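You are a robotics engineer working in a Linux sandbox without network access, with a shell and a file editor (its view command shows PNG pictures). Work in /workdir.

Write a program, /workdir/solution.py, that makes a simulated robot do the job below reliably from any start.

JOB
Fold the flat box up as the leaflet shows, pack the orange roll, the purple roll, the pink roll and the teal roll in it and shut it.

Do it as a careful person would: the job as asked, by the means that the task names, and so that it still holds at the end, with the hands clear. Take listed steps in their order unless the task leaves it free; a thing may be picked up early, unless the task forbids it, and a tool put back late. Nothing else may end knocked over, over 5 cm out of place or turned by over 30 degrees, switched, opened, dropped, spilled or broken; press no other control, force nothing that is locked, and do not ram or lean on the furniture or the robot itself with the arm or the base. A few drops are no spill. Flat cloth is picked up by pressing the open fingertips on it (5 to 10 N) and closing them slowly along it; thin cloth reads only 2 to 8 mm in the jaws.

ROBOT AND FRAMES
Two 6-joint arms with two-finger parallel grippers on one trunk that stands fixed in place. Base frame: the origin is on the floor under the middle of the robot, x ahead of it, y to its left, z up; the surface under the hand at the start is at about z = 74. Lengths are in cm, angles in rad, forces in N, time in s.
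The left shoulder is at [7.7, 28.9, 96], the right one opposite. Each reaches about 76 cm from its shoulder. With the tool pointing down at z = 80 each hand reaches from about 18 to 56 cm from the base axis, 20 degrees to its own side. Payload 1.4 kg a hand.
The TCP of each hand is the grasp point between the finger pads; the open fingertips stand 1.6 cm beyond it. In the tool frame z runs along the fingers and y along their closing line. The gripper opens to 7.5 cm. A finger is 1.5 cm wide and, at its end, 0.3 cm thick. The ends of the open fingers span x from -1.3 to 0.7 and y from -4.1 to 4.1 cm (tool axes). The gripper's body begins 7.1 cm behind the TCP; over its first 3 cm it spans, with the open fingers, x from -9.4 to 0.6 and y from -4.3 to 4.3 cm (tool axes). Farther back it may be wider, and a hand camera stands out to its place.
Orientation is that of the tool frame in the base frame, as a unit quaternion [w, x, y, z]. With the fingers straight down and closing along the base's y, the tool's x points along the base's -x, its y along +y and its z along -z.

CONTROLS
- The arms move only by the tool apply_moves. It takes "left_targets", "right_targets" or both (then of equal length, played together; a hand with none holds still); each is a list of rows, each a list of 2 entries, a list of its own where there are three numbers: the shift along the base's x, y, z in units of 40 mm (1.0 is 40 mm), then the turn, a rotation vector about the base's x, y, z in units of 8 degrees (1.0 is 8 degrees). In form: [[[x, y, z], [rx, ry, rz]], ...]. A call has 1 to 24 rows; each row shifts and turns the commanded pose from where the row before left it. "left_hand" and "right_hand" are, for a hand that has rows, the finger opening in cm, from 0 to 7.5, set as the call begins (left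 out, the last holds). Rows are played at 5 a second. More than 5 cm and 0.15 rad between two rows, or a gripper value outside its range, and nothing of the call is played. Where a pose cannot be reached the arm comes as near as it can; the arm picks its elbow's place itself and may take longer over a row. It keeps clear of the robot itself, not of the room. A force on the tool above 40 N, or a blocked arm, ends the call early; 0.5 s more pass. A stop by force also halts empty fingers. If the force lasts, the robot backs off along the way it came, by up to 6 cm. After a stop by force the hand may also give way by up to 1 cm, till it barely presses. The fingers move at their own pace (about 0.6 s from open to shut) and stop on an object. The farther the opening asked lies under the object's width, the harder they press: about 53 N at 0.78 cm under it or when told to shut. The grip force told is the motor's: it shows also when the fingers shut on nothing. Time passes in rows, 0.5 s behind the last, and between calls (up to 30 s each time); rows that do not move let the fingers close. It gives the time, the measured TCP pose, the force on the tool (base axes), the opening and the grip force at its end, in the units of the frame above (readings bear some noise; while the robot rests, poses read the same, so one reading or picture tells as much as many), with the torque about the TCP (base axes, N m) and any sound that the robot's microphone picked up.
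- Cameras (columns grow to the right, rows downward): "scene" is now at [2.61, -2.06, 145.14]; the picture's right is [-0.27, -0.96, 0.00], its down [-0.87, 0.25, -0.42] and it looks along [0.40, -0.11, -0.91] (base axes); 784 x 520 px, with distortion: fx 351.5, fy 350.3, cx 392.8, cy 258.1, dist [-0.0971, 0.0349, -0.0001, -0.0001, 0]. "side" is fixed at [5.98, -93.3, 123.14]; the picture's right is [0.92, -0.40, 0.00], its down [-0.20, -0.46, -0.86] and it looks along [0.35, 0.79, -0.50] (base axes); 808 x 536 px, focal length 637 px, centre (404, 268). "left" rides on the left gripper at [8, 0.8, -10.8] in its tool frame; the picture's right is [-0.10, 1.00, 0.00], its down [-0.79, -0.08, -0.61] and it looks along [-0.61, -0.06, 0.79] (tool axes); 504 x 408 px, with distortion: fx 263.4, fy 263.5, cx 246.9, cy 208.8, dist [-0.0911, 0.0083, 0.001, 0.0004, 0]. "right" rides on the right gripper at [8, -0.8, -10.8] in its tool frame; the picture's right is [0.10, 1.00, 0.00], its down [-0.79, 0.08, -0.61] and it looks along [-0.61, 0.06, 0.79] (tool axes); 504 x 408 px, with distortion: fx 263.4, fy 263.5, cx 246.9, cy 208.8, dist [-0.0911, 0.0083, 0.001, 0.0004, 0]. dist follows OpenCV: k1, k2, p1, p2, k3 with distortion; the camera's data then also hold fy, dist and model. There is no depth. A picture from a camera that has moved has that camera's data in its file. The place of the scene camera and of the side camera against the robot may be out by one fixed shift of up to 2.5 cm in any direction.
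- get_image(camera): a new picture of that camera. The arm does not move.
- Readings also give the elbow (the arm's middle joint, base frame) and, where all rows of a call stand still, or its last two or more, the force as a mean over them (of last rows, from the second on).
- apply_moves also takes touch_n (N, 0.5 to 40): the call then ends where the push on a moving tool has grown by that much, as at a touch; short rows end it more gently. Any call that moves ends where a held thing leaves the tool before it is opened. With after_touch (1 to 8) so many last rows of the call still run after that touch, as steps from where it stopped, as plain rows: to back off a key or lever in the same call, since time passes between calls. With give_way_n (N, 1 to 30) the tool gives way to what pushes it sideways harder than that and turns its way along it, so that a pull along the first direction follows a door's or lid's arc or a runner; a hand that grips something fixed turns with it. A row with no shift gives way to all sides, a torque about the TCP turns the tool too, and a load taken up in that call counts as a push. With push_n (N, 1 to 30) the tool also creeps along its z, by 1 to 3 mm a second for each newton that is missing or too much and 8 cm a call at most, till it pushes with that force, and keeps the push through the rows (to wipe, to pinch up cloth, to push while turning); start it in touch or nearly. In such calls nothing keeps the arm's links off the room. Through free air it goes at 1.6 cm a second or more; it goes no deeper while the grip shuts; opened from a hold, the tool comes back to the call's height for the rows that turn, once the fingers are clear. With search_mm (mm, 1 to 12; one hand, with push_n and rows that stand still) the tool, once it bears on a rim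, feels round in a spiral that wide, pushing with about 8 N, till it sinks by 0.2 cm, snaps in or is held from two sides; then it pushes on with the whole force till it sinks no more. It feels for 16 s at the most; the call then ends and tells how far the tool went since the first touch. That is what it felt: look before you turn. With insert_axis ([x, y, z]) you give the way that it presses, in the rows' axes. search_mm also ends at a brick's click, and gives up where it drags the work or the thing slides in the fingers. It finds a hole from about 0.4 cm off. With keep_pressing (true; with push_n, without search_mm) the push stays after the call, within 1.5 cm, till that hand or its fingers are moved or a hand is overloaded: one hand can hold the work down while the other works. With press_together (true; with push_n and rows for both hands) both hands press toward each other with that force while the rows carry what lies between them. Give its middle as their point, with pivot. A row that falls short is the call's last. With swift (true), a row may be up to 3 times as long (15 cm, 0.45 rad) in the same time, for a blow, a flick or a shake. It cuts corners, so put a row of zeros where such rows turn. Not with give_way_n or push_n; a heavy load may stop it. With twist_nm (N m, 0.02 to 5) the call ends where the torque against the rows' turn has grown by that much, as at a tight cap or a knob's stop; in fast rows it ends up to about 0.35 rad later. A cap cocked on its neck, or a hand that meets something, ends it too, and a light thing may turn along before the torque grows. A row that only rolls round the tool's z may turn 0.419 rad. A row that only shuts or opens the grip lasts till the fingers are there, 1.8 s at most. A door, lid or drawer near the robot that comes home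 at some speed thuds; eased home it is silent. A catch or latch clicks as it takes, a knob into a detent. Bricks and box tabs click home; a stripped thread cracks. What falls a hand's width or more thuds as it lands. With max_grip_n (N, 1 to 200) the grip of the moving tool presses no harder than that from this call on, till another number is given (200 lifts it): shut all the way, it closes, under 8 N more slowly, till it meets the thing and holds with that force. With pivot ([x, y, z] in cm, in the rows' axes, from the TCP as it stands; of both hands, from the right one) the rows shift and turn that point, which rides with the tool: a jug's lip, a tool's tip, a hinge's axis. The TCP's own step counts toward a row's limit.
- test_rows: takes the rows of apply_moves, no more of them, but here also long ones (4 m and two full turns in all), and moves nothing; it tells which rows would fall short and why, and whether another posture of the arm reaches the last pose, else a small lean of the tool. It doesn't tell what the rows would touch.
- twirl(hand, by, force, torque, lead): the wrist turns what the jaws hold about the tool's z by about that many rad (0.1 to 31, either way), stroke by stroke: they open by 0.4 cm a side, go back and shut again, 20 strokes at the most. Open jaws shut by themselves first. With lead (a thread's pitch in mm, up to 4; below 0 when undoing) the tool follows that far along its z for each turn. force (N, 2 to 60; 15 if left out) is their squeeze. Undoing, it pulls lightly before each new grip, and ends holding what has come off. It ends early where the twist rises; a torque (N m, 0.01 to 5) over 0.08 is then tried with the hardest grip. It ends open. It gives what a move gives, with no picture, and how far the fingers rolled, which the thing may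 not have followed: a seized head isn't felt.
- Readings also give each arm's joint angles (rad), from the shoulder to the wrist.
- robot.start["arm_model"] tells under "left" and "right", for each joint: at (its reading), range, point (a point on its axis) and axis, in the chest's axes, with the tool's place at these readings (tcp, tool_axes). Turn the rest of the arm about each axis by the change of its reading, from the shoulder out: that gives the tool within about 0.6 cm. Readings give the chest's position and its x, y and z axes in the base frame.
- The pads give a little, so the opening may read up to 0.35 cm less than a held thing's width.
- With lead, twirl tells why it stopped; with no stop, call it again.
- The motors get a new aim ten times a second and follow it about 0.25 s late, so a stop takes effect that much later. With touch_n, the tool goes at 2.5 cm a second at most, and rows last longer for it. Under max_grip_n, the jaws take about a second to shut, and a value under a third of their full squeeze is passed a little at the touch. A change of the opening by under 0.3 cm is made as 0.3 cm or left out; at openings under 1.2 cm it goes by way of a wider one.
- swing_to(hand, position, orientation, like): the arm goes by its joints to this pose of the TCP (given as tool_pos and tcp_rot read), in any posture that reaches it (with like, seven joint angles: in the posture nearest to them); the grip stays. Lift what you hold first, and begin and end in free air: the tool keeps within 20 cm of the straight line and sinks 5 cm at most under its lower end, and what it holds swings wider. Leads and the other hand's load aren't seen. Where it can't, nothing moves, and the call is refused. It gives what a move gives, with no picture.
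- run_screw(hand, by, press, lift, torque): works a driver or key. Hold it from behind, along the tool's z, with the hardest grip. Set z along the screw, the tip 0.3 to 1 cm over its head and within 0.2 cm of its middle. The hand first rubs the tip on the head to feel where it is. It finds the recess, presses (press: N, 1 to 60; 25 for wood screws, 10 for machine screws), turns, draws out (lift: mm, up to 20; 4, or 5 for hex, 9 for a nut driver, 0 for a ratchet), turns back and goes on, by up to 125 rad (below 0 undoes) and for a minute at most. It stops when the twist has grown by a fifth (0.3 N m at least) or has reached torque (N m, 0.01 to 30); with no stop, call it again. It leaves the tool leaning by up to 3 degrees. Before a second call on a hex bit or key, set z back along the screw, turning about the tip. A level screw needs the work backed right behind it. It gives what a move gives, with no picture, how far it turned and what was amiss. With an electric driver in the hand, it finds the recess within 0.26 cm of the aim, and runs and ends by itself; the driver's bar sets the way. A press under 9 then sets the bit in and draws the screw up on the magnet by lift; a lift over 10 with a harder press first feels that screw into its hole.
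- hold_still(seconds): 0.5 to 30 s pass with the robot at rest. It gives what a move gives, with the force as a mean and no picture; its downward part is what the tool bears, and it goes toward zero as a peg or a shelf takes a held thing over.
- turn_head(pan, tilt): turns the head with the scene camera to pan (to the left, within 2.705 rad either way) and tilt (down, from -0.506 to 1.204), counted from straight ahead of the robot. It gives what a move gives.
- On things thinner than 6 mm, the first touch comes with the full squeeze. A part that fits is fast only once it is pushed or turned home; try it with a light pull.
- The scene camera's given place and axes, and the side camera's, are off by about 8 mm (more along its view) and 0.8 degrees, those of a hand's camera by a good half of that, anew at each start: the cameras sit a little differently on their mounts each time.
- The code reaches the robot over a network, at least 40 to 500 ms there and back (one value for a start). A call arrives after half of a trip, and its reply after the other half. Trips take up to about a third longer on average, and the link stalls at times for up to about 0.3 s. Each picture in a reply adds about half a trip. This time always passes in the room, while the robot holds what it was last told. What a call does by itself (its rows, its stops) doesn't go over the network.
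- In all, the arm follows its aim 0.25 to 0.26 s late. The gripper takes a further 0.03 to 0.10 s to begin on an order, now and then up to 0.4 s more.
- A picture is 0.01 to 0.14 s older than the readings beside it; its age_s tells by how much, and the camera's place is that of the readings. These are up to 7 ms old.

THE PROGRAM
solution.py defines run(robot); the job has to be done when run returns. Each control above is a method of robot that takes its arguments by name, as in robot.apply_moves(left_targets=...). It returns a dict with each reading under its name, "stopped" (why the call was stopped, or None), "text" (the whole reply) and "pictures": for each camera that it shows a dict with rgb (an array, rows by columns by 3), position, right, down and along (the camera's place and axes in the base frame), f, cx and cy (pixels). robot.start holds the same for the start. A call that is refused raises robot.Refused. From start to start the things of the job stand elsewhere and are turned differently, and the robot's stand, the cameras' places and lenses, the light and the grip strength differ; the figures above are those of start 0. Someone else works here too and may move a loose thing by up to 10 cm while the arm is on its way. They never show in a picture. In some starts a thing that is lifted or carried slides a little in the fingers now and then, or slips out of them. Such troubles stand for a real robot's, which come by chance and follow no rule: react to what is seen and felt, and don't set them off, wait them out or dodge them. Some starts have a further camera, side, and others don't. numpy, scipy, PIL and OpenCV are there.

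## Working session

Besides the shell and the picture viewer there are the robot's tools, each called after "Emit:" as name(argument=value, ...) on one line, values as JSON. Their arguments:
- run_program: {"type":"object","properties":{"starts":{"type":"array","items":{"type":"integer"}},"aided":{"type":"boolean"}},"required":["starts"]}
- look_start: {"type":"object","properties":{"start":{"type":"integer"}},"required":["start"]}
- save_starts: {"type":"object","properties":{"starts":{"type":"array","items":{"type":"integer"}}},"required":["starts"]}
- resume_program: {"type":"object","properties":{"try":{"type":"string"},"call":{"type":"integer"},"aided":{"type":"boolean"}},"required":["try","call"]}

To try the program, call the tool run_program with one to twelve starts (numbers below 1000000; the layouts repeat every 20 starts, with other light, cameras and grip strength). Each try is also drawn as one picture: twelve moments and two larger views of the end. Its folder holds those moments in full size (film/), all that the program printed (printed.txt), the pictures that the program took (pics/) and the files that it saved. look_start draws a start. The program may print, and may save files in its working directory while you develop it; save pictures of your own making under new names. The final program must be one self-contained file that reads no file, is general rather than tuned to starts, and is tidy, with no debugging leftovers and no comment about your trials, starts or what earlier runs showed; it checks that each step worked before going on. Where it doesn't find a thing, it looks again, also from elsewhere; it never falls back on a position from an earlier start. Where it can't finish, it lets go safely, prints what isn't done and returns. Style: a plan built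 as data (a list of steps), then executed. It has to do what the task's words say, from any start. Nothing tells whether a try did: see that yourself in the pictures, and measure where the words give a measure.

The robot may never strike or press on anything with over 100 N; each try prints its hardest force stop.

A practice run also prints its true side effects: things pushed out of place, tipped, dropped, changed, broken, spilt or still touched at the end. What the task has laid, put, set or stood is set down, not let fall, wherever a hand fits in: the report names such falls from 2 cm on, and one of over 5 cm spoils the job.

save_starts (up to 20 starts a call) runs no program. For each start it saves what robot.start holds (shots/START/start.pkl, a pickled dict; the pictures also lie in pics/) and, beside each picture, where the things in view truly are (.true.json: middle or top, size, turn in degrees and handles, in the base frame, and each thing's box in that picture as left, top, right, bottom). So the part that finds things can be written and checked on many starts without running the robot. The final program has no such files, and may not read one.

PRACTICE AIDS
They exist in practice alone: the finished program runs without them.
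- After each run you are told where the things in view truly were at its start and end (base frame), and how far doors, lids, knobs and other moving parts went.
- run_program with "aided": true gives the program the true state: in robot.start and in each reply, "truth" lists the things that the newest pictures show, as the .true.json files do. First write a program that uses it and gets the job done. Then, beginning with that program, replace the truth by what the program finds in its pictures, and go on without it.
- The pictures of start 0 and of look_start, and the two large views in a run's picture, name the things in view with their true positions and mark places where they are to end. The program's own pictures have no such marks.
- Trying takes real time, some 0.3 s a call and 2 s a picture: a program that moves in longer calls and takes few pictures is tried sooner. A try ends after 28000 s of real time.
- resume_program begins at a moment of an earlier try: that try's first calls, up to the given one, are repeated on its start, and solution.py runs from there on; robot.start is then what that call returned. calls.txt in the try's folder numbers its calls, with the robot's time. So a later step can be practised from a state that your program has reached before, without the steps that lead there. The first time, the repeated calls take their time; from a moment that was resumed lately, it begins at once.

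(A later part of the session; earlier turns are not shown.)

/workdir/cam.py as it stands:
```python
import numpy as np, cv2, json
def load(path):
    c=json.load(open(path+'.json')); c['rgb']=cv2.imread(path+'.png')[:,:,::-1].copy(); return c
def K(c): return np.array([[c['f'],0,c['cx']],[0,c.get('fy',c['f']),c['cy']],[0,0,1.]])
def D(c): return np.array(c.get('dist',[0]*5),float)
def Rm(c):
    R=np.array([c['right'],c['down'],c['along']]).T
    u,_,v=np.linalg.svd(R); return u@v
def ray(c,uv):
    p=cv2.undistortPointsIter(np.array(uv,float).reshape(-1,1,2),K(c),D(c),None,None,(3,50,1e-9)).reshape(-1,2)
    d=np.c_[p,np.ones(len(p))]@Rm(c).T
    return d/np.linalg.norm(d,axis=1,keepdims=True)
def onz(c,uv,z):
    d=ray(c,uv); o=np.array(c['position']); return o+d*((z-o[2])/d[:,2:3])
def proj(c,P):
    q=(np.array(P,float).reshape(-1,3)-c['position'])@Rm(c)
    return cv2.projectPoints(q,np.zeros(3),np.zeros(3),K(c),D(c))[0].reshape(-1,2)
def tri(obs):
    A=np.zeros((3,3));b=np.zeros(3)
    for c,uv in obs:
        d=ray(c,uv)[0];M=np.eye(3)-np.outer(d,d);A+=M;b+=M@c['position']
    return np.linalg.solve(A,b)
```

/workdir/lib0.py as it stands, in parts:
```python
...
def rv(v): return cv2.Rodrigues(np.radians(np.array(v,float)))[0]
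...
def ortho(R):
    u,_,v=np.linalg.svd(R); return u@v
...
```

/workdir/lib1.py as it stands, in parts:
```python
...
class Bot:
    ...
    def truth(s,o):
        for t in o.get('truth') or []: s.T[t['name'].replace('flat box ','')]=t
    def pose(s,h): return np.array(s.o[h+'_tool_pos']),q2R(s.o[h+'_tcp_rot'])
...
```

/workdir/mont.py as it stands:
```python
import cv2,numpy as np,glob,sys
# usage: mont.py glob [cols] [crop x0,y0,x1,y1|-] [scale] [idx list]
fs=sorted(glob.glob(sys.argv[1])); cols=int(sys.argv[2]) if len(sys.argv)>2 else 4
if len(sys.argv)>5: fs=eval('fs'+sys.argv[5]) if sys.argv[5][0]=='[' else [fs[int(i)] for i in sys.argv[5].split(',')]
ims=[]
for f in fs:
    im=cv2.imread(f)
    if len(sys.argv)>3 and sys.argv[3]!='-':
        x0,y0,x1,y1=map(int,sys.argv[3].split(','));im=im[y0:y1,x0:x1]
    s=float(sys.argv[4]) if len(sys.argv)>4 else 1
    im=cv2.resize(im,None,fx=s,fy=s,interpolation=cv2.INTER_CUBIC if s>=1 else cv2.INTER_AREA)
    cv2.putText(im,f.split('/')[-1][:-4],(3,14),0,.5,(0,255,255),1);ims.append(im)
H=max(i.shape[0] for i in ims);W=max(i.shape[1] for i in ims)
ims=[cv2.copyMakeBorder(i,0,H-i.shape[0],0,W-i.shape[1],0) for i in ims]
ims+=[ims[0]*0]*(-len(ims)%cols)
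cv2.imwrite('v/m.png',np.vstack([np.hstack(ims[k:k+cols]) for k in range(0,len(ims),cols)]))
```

View /workdir/v/m.png

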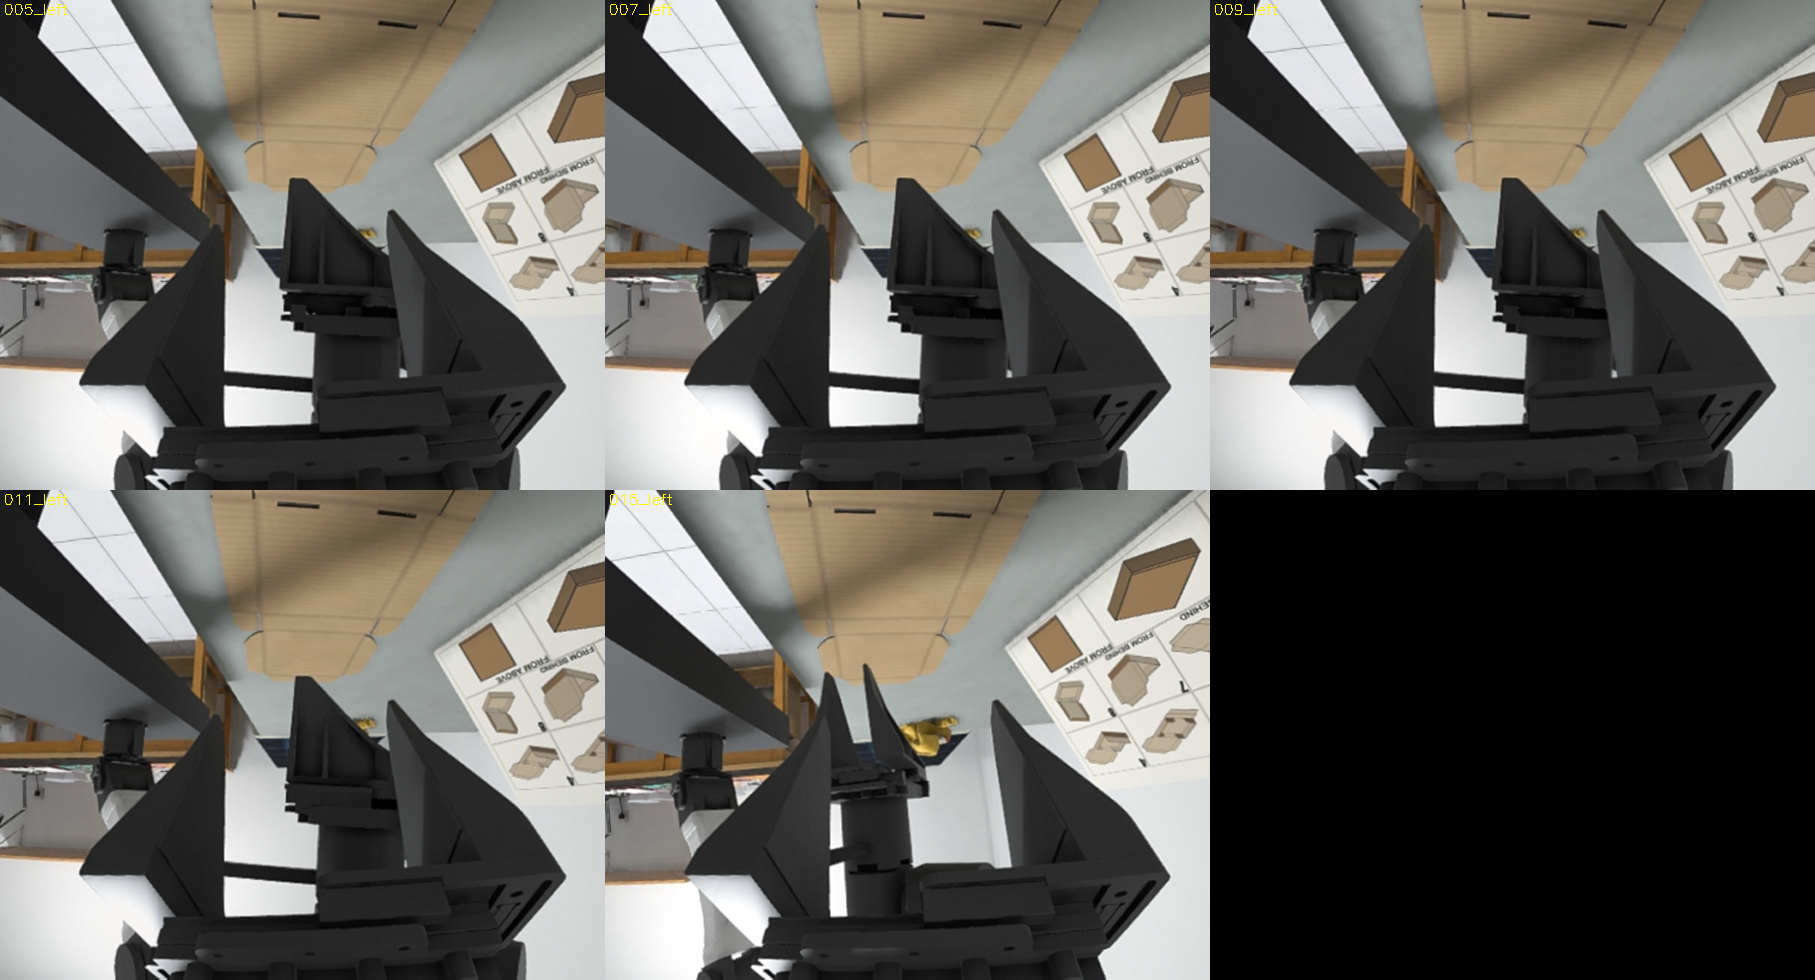

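```bash
cd /workdir
python3 - <<'EOF'
from cam import *
import glob
ims=[]
for i in range(20):
    c=load(f'shots/{i}/pics/000_scene');s=4
    T={t['name']:t for t in json.load(open(f'shots/{i}/pics/000_scene.true.json'))['things']}
    X,Y=np.meshgrid(np.arange(80,5,-1/s),np.arange(35,-65,-1/s),indexing='ij')
    uv=proj(c,np.stack([X,Y,X*0+74],-1)).reshape(*X.shape,2).astype('f4')
    im=cv2.remap(c['rgb'][:,:,::-1],uv[...,0],uv[...,1],cv2.INTER_CUBIC)
    for x in (20,30,40,50,60): cv2.line(im,(0,(80-x)*s),(25,(80-x)*s),(0,0,255),1);cv2.putText(im,str(x),(26,(80-x)*s+4),0,.4,(0,0,255))
    for n,t in T.items():
        if n.endswith('roll') or n=='flat box': cv2.circle(im,(int((35-t['centre'][1])*s),int((80-t['centre'][0])*s)),2,(0,255,0),-1)
    cv2.putText(im,str(i),(5,15),0,.6,(0,255,255),2);ims.append(im)
cv2.imwrite('v/m.png',np.vstack([np.hstack(ims[k*5:k*5+5]) for k in range(4)]))
EOF
```

```text
(no output)
```

View /workdir/v/m.png

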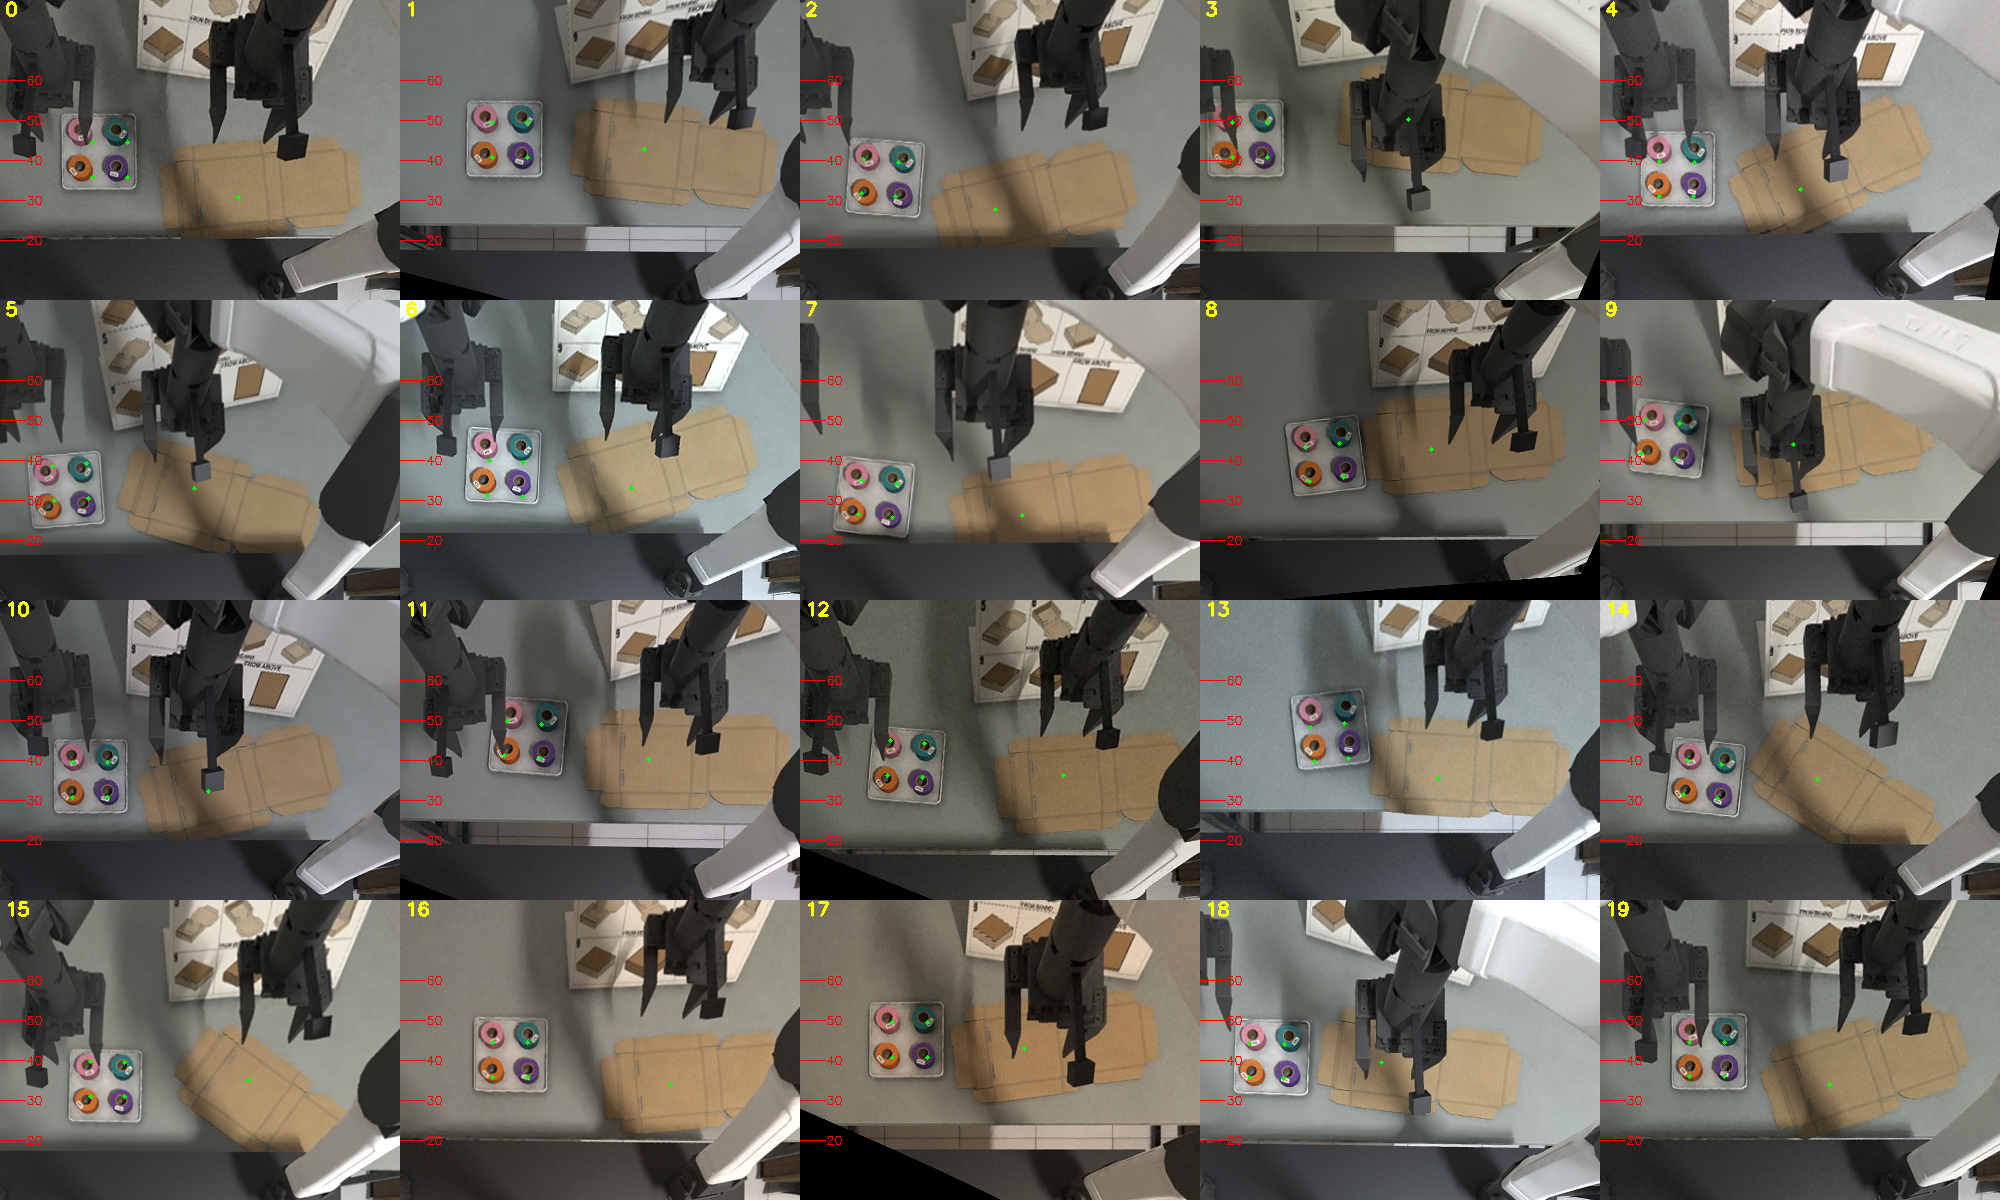

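```bash
cd /workdir
cat > lib2.py <<'EOF'
HALF=.15
def _mirror(P): return [(-x,y) for x,y in P[::-1]]
_SIDE=[(8.15,-8.3),(12.07,-8.3),(12.07,8.3),(8.15,8.3)]
_EARF=[(8.42,8.3),(11.9,8.3),(11.9,11.45),(10.95,13.3),(8.42,13.3)]
_EARB=[(8.42,-12.9),(10.95,-12.9),(11.9,-11.1),(11.9,-8.3),(8.42,-8.3)]
_WING=[(7.7,-28.25),(10.8,-27.05),(10.8,-16.5),(10.3,-15.4),(9.4,-14.3),(8.5,-13.6),(7.7,-13.25)]
# name: parent, point on the hinge, outward direction, outline (counter-clockwise), indices of the cut edges
PANELS={
 'base':(None,None,None,[(-8.15,-8.66),(8.15,-8.66),(8.15,8.67),(-8.15,8.67)],()),
 'far':('base',(8.15,0),(1,0),_SIDE,(1,)),
 'near':('base',(-8.15,0),(-1,0),_mirror(_SIDE),(1,)),
 'far front':('far',(0,8.3),(0,1),_EARF,(1,2,3,4)),
 'near front':('near',(0,8.3),(0,1),_mirror(_EARF),(0,1,2,4)),
 'far back':('far',(0,-8.3),(0,-1),_EARB,(0,1,2,4)),
 'near back':('near',(0,-8.3),(0,-1),_mirror(_EARB),(1,2,3,4)),
 'front':('base',(0,8.67),(0,1),[(-8.2,8.67),(8.2,8.67),(8.2,12.56),(-8.2,12.56)],(1,3)),
 'top':('front',(0,12.56),(0,1),[(-7.85,12.56),(7.85,12.56),(7.85,13.24),(-7.85,13.24)],(1,3)),
 'inner':('top',(0,13.24),(0,1),[(-7.85,13.24),(7.85,13.24),(7.55,16.95),(-7.55,16.95)],(1,2,3)),
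 'back':('base',(0,-8.66),(0,-1),[(-8.15,-12.58),(8.15,-12.58),(8.15,-8.66),(-8.15,-8.66)],(1,3)),
 'lid':('back',(0,-12.58),(0,-1),[(-7.7,-28.85),(7.7,-28.85),(7.7,-12.58),(-7.7,-12.58)],()),
 'far wing':('lid',(7.7,0),(1,0),_WING,(0,1,2,3,4,5)),
 'near wing':('lid',(-7.7,0),(-1,0),_mirror(_WING),(0,1,2,3,4,5)),
 'flap':('lid',(0,-28.85),(0,-1),[(-6.05,-31.95),(6.05,-31.95),(7.2,-28.85),(-7.2,-28.85)],(0,1,3))}
HINGES=[n for n in PANELS if n!='base']
TRUE={'left side':'far','right side':'near','left front ear':'far front','right front ear':'near front','left back ear':'far back','right back ear':'near back',
 'front wall':'front','wall top':'top','inner wall':'inner','back wall':'back','lid':'lid','left lid wing':'far wing','right lid wing':'near wing','lid flap':'flap'}
def frames(pose,ang):
    """Each panel's (rotation, shift) from flat coordinates (z = 0 mid-card) to the base frame."""
    F={'base':(rv([0,0,pose[2]]),np.array([pose[0],pose[1],74+HALF]))}
    for n in HINGES:
        par,h,d,_,_=PANELS[n]; R,t=F[par]; h=np.array([*h,0.])
        Q=rv(np.array([d[1],-d[0],0.])*ang.get(n,0))
        F[n]=(R@Q,t+R@(h-Q@h))
    return F
class Cam:
    def __init__(s,pic):
        s.p=np.array(pic['position'],float); s.R=ortho(np.array([pic['right'],pic['down'],pic['along']]).T)
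        s.f=np.array([pic['f'],pic.get('fy',pic['f'])]); s.c=np.array([pic['cx'],pic['cy']]); s.d=np.array(pic.get('dist',[0]*5),float)
        s.rgb=np.asarray(pic['rgb']); s.size=np.array(s.rgb.shape[1::-1])
    def project(s,P,p=None,R=None):
        q=(P-(s.p if p is None else p))@(s.R if R is None else R)
        u=q[...,:2]/np.maximum(q[...,2:],1e-3); u=u*np.minimum(1,1.7/np.maximum(np.linalg.norm(u,axis=-1,keepdims=True),1e-9))
        r=(u*u).sum(-1,keepdims=True); k1,k2,p1,p2,k3=s.d
        t=np.array([p2,p1]); return (u*(1+r*(k1+r*(k2+r*k3))+2*(u@t)[...,None])+r*t)*s.f+s.c
    def rays(s,uv):
        K=np.array([[s.f[0],0,s.c[0]],[0,s.f[1],s.c[1]],[0,0,1]])
        u=cv2.undistortPointsIter(np.array(uv,float).reshape(-1,1,2),K,s.d,None,None,(3,30,1e-7)).reshape(-1,2)
        return np.c_[u,np.ones(len(u))]@s.R.T
    def on_plane(s,uv,z):
        d=s.rays(uv); return s.p+d*((z-s.p[2])/d[:,2:])
def sample(img,uv):
    uv=np.asarray(uv,'f4'); return cv2.remap(img,uv[...,0],uv[...,1],cv2.INTER_LINEAR,borderMode=cv2.BORDER_REPLICATE)
EOF
cat > flatfit.py <<'EOF'
from lib0 import *
exec(open('lib2.py').read())
from cam import load
from scipy.optimize import least_squares
def outline(step=.4):
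    P=[];N=[];I=[]
    for n,(_,_,_,poly,cut) in PANELS.items():
        poly=np.array(poly)
        for i in cut:
            a,b=poly[i],poly[(i+1)%len(poly)];L=np.linalg.norm(b-a);t=(b-a)/L
            if abs(a[0]-b[0])<.01 and 7.8<abs(a[0])<8.5: continue
            k=max(1,int((L-.4)/step))
            for s in (np.arange(k)+.5)/k*(L-.4)+.2: P.append(a+t*s);N.append((t[1],-t[0]));I.append((n,i))
    return np.array(P),np.array(N),I
OP,ON,OI=outline()
def chroma(rgb):
    f=rgb.astype('f4'); return f[...,0]-f[...,2],f.mean(-1)
def flatfit(cam,pose,search=(20,10,5,3,3),prior=(2.,5.),draw=None):
    Rb,tb=frames(pose,{})['base']; P=np.c_[OP,OP[:,0]*0+HALF]@Rb.T+tb; N=np.c_[ON,ON[:,0]*0]@Rb.T
    C,Y=chroma(cam.rgb); x=np.zeros(6)
    pj=lambda x,P:cam.project(P,cam.p+x[:3],rv(x[3:])@cam.R)
    for S in search:
        uv=pj(x,P); T=np.cross(N,[0,0,1]); t=pj(x,P+T*.05)-uv; n=np.c_[t[:,1],-t[:,0]]; n/=np.linalg.norm(n,axis=1,keepdims=True)+1e-9
        n*=np.sign(((pj(x,P+N*.05)-uv)*n).sum(1))[:,None]
        ok=(uv>6).all(1)&(uv<cam.size-7).all(1)
        s=np.arange(-S-4,S+4.1,.5); g=uv[:,None]+n[:,None]*s[:,None]; c=sample(C,g); y=sample(Y,g)
        d=(c[:,:-6]-c[:,6:])/(y[:,:-6]+15); d=d[:,1:-1]; s1=s[4:-4]
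        k=np.clip(d.argmax(1),1,len(s1)-2); r=np.arange(len(k)); 
        e=c[:,3:-5]-c[:,5:-3]; w=np.exp(-.5*((s1-s1[k][:,None])/1.5)**2)*np.maximum(e,0)**2
        off=(w*s1).sum(1)/(w.sum(1)+1e-9)
        ok&=(d[r,k]>.15)&(y[r,np.minimum(k+12,len(s)-1)]>.45*y[r,k])
        tgt=uv+n*off[:,None]
        f=lambda x:np.r_[((pj(x,P[ok])-tgt[ok])*n[ok]).sum(1),x[:3]/prior[0],x[3:]/prior[1]]
        o=least_squares(f,x,loss='cauchy',f_scale=max(.5,S/6)); x=o.x
    res=o.fun[:-6]; cov=np.linalg.inv(o.jac.T@o.jac)
    if draw is not None:
        im=cv2.resize(cam.rgb[:,:,::-1],None,fx=2,fy=2)
        for u,k in zip(pj(x,P),ok): cv2.circle(im,tuple(int(v) for v in u*2+.5),1,(0,255,0) if k else (0,0,255),-1)
        cv2.imwrite(draw,im)
    scale=np.abs(((pj(x,P+N*.1)-pj(x,P))*n).sum(1))[ok]*10
    return x,ok,res,cov,scale
if __name__=='__main__':
    import glob
    np.set_printoptions(precision=2,suppress=True,linewidth=170)
    acc={}
    for i in range(20):
        T={}
        for f in glob.glob(f'shots/{i}/pics/*.true.json'):
            for t in json.load(open(f))['things']: T[t['name']]=t
        d=np.array(T['flat box front wall']['centre'][:2])-T['flat box back wall']['centre'][:2]
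        pose=(*T['flat box']['centre'][:2],T['flat box']['yaw']+180)
        for c in ('left','right','side','scene'):
            cam=Cam(load(f'shots/{i}/pics/000_{c}'))
            if c=='left':continue
            x,ok,res,cov,sc=flatfit(cam,pose,draw=f'v/ff_{i:02d}_{c}.png')
            if i<8:print(i,c,x,ok.sum(),np.median(np.abs(res)).round(2),np.sqrt(np.diag(cov)))
            if np.median(np.abs(res))<.4:
              for j,r,s in zip(np.where(ok)[0],res,sc):
                if abs(r)<2: acc.setdefault(OI[j],[]).append(-r/s)
    print([(k,len(v),np.median(v).round(2)) for k,v in acc.items()])
EOF
python3 flatfit.py | sed 's/np.float64//g'; python3 mont.py 'v/ff_*_right.png' 3 - .6 0,2,3,6,14,18
```

```text
0 right [-0.43  0.44 -0.02  0.38 -1.   -1.17] 202 0.17 [0.24 0.18 0.12 0.21 0.33 0.09]
0 side [-1.03 -1.27 -0.84 -0.26  0.06 -0.19] 271 0.15 [0.12 0.08 0.24 0.1  0.15 0.08]
0 scene [-0.44 -2.03 -0.54 -0.19  0.52 -0.38] 283 0.15 [0.43 0.42 0.41 0.29 0.37 0.16]
1 right [ 0.17  0.68  0.79 -1.33  0.24 -1.31] 263 0.11 [0.1  0.14 0.06 0.15 0.17 0.06]
1 side [ 0.51 -1.37 -0.79 -0.07 -0.06  0.63] 305 0.17 [0.22 0.19 0.3  0.07 0.15 0.11]
1 scene [ 0.96 -1.83 -2.49  0.18 -0.41  0.78] 285 0.09 [0.26 0.42 0.38 0.28 0.24 0.15]
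2 right [ 0.03 -0.64  0.53 -0.77  2.37  2.95] 160 0.13 [0.35 0.24 0.07 0.27 0.56 0.14]
2 side [-0.46  0.4  -0.43 -0.59  0.11  0.29] 289 0.18 [0.17 0.06 0.19 0.11 0.18 0.06]
2 scene [ 0.65  1.03 -1.24  0.62 -0.15 -0.15] 247 0.07 [0.52 0.53 0.35 0.36 0.41 0.18]
3 right [ 0.25 -0.29 -0.22 -0.63  1.94  0.1 ] 243 0.1 [0.09 0.19 0.14 0.16 0.14 0.14]
3 side [ 1.52  1.01 -0.31 -0.    0.03 -0.08] 309 0.19 [0.09 0.08 0.16 0.06 0.12 0.07]
3 scene [ 2.09  0.17 -1.9  -0.32  0.54  0.11] 229 0.15 [0.28 0.57 0.36 0.35 0.24 0.2 ]
4 right [-0.35  0.02 -0.44  1.05 -1.07  0.14] 280 0.11 [0.19 0.11 0.14 0.13 0.3  0.06]
4 side [-0.51  2.21 -0.33 -0.19 -0.19 -0.28] 274 0.19 [0.32 0.16 0.44 0.16 0.12 0.16]
4 scene [-1.36  0.37  0.04  0.36  0.59 -0.63] 256 0.14 [0.39 0.32 0.36 0.21 0.35 0.12]
5 right [-0.45 -0.09 -0.44  1.91 -0.92  1.53] 155 0.14 [0.45 0.52 0.3  0.69 0.82 0.3 ]
5 side [ 1.47  0.65 -0.39  0.28  0.2   0.31] 296 0.13 [0.13 0.06 0.14 0.09 0.14 0.06]
5 scene [ 0.7  -1.1  -0.14  0.01 -0.94 -0.06] 256 0.13 [0.33 0.52 0.32 0.35 0.29 0.16]
6 right [ 0.04  0.48  0.2  -0.78 -0.42 -2.03] 232 0.18 [0.23 0.15 0.12 0.18 0.34 0.09]
6 side [-1.71 -0.12 -0.22 -0.28 -0.36 -0.2 ] 309 0.14 [0.12 0.06 0.23 0.11 0.12 0.09]
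6 scene [-2.26 -0.46  0.54 -0.01  0.47 -0.33] 288 0.09 [0.48 0.32 0.43 0.22 0.42 0.11]
7 right [-0.29 -0.45  0.   -0.86 -0.22 -1.15] 154 0.18 [0.43 0.43 0.23 0.55 0.51 0.23]
7 side [-0.85  0.57 -0.09 -0.17 -0.09 -0.35] 215 0.1 [0.13 0.11 0.2  0.08 0.13 0.11]
7 scene [-16.08 -60.53  -7.74  34.36 -11.72  21.92] 236 0.75 [0.67 1.45 1.05 0.97 0.45 0.66]
[(('far', 1), 2061, (-0.01)), (('far front', 1), 330, (-0.02)), (('far front', 2), 220, (-0.07)), (('far front', 3), 275, (0.0)), (('near front', 0), 216, (0.02)), (('far back', 0), 215, (0.09)), (('far back', 1), 173, (-0.06)), (('far back', 2), 228, (-0.03)), (('near back', 2), 189, (-0.06)), (('near back', 3), 248, (0.1)), (('inner', 1), 455, (0.03)), (('inner', 2), 1969, (0.01)), (('inner', 3), 404, (0.04)), (('far wing', 0), 359, (-0.0)), (('far wing', 1), 1284, (0.01)), (('far wing', 2), 91, (-0.06)), (('far wing', 3), 92, (0.0)), (('far wing', 4), 45, (0.11)), (('far wing', 5), 45, (0.08)), (('near wing', 0), 46, (0.09)), (('near wing', 1), 45, (0.12)), (('near wing', 2), 98, (-0.0)), (('near wing', 3), 93, (-0.06)), (('near wing', 4), 1002, (0.01)), (('flap', 0), 1120, (-0.0)), (('flap', 1), 330, (0.02)), (('near', 1), 1705, (-0.0)), (('near back', 1), 231, (-0.02)), (('near wing', 5), 255, (-0.01)), (('flap', 3), 235, (0.04)), (('near front', 1), 148, (-0.08)), (('near front', 2), 223, (-0.02))]
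```

View /workdir/v/m.png

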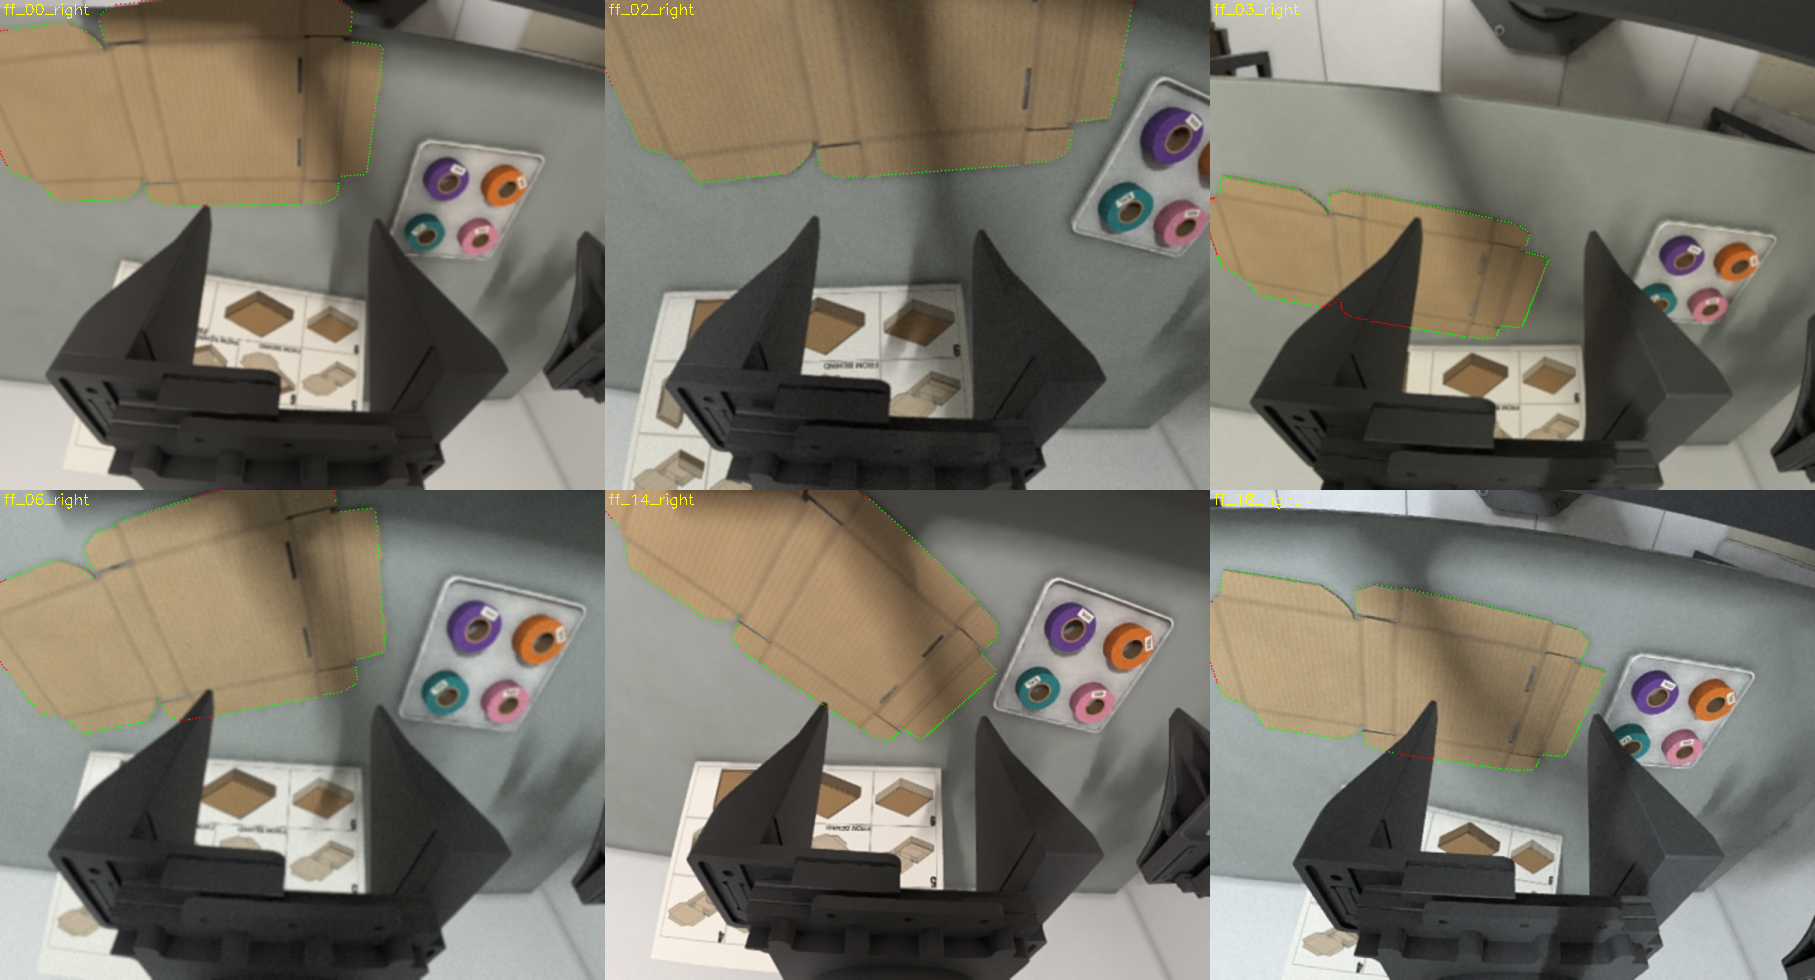

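```bash
cd /workdir; ls; echo ------; cat lib0.py; echo ------; cat lib1.py
```

```text
a1.py
a2.py
a3.py
cam.py
e1.py
e2.py
e3.py
flatfit.py
lib0.py
lib1.py
lib2.py
mont.py
pics
runs
shots
solution.py
start0
v
------
import numpy as np, pickle, json, cv2
from scipy.spatial.transform import Rotation as Rot
DOWN=np.array([[-1,0,0],[0,1,0],[0,0,-1.]])
J6=[0,1,3,4,5,6]
def q2R(q): return Rot.from_quat([q[1],q[2],q[3],q[0]]).as_matrix()
def rv(v): return cv2.Rodrigues(np.radians(np.array(v,float)))[0]
def rotvec(R): return Rot.from_matrix(R).as_rotvec()
def ortho(R):
    u,_,v=np.linalg.svd(R); return u@v
class Kin:
    def __init__(s,start,h):
        m=start['arm_model'][h]; C=np.array(start['chest axes']).T; c=np.array(start['chest position'])
        s.at=np.array(m['at'])[J6]; s.rng=np.array(m['range'])[J6]
        s.pt=np.array(m['point'])[J6]@C.T+c; s.ax=np.array(m['axis'])[J6]@C.T
        s.ax/=np.linalg.norm(s.ax,axis=1,keepdims=True)
        s.p=C@m['tcp']+c; s.R=ortho(C@np.array(m['tool_axes']).T)
    def fk(s,q,full=False):
        R=np.eye(3);t=np.zeros(3);A=[];P=[]
        for i in range(6):
            A.append(R@s.ax[i]);P.append(R@s.pt[i]+t)
            Ri=cv2.Rodrigues(s.ax[i]*(q[i]-s.at[i]))[0]
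            t=t+R@(s.pt[i]-Ri@s.pt[i]);R=R@Ri
        p=R@s.p+t
        if full:
            A=np.array(A);P=np.array(P)
            return p,R@s.R,np.vstack([np.cross(A,p-P).T,A.T]),P
        return p,R@s.R
    def ik(s,p,R,q,n=40):
        q=np.array(q,float);W=np.array([1,1,1,20,20,20.])
        for _ in range(n):
            p1,R1,J,_=s.fk(q,True)
            e=np.r_[p-p1,cv2.Rodrigues(R@R1.T)[0].ravel()]*W
            if np.linalg.norm(e)<1e-3:break
            J=J*W[:,None]
            d=np.linalg.solve(J.T@J+.3*np.eye(6),J.T@e)
            q=np.clip(q+d*min(1,.4/np.abs(d).max()),s.rng[:,0],s.rng[:,1])
        return q,np.linalg.norm(e)
------
FRIC=np.array([.0065,.020,.0165,.015,.015,.014])
KP=np.array([80,80,80,10,10,10.])
HANDS=('left','right')
def interp(a,b,t):
    return a[0]+(b[0]-a[0])*t, cv2.Rodrigues(rotvec(b[1]@a[1].T)*t)[0]@a[1]
class Bot:
    def __init__(s,robot,cmd=None):
        s.r=robot; s.o=st=robot.start; s.log=[]
        s.kin={h:Kin(st,h) for h in HANDS}
        s.cmd=cmd or {h:s.pose(h) for h in HANDS}
        s.goal={h:s.pose(h) for h in HANDS}
        s.ff={h:np.zeros(6) for h in HANDS}; s.n=0; s.T={}; s.F={h:np.zeros(3) for h in HANDS}
        s.truth(st)
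    def truth(s,o):
        for t in o.get('truth') or []: s.T[t['name'].replace('flat box ','')]=t
    def pose(s,h): return np.array(s.o[h+'_tool_pos']),q2R(s.o[h+'_tcp_rot'])
    def q(s,h): return s.kin[h].ik(*s.pose(h),np.array(s.o[h+'_joint angles'])[J6])[0]
    def look(s,c):
        o=s.r.get_image(camera=c); s.n+=1; s.truth(o); return o['pictures'][c]
    def move(s,step=2.,turn=.09,grip=None,hold=0,force=None,F=None,**W):
        kw=W.pop('kw',{})
        W={h:(w if isinstance(w,list) else [w]) for h,w in W.items()}
        path={h:[] for h in W}; prev={h:s.goal[h] for h in W}
        for i in range(max(map(len,W.values()))):
            nx={h:(np.array(w[min(i,len(w)-1)][0],float),w[min(i,len(w)-1)][1]) for h,w in W.items()}
            n=max(int(max(1,np.ceil(np.linalg.norm(nx[h][0]-prev[h][0])/step),np.ceil(np.linalg.norm(rotvec(nx[h][1]@prev[h][1].T))/turn))) for h in W)
            for h in W: path[h]+=[interp(prev[h],nx[h],(k+1)/n) for k in range(n)]
            prev=nx
        rows={}
        for h,P in path.items():
            k=s.kin[h]; q=k.ik(*s.goal[h],s.q(h))[0]; c=s.cmd[h]; rows[h]=[]
            F0=s.F[h]; F1=s.F[h]=np.array((F or {}).get(h,(0,0,0)),float)
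            for i,(p,R) in enumerate(P+[P[-1]]*hold):
                f=F0+(F1-F0)*min(1,(i+1)/min(4,len(P)+hold))
                q1,e=k.ik(p,R,q)
                if e>.1: raise RuntimeError(f'unreachable {h} {p} {e} {q1}')
                s.ff[h]=np.clip(s.ff[h]+np.clip((q1-q)*5,-FRIC,FRIC),-FRIC,FRIC); q=q1
                c1=k.fk(np.clip(q+s.ff[h]+k.fk(q,True)[2][:3].T@f/100/KP,k.rng[:,0]+.003,k.rng[:,1]-.003))
                rows[h].append([list((c1[0]-c[0])/4),list(np.degrees(rotvec(c1[1]@c[1].T))/8)]); c=c1
            s.cmd[h]=c; s.goal[h]=P[-1]
        N=len(rows[h])
        for i in range(0,N,24):
            a={h+'_targets':r[i:i+24] for h,r in rows.items()}
            for h,g in (grip or {}).items(): a[h+'_hand']=g
            if force: a['max_grip_n']=force
            s.o=o=s.r.apply_moves(**a,**kw); s.n+=1; s.truth(o)
            if o['stopped']:
                print('STOP',o['stopped'])
                for h in HANDS:
                    if h in W or h in o['stopped']: s.cmd[h]=s.pose(h); s.goal[h]=s.pose(h); s.F[h]=np.zeros(3); s.ff[h]=np.zeros(6)
                break
        s.log.append((dict(s.goal),dict(s.cmd),{k:v for k,v in o.items() if k!='pictures'}))
    def say(s,tag,hs=HANDS,parts=()):
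        out=f'{s.n} {tag}:'
        for h in hs:
            p,R=s.pose(h); out+=f' {h[0]} dp{(p-s.goal[h][0]).round(2)} dr{np.degrees(rotvec(R@s.goal[h][1].T)).round(1)} F{s.o[h+"_force"]} o{s.o[h+"_opening"]}'
        out+=' | '+' '.join(f"{n}={s.T[n]['now']}" for n in parts if n in s.T)
        print(out,s.T['flat box']['centre'],s.T['flat box']['yaw'],s.T['flat box']['tilt'])
    def box(s):
        b=s.T['flat box']; s.Bo=np.array([b['centre'][0],b['centre'][1],74.]); s.BR=rv([0,0,b['yaw']+180])
    def P(s,p,R,tip=(0,0,1.6)):
        R=s.BR@R
        return s.Bo+s.BR@np.array(p,float)-R@np.array(tip,float),R
np.set_printoptions(suppress=True,linewidth=200)
```

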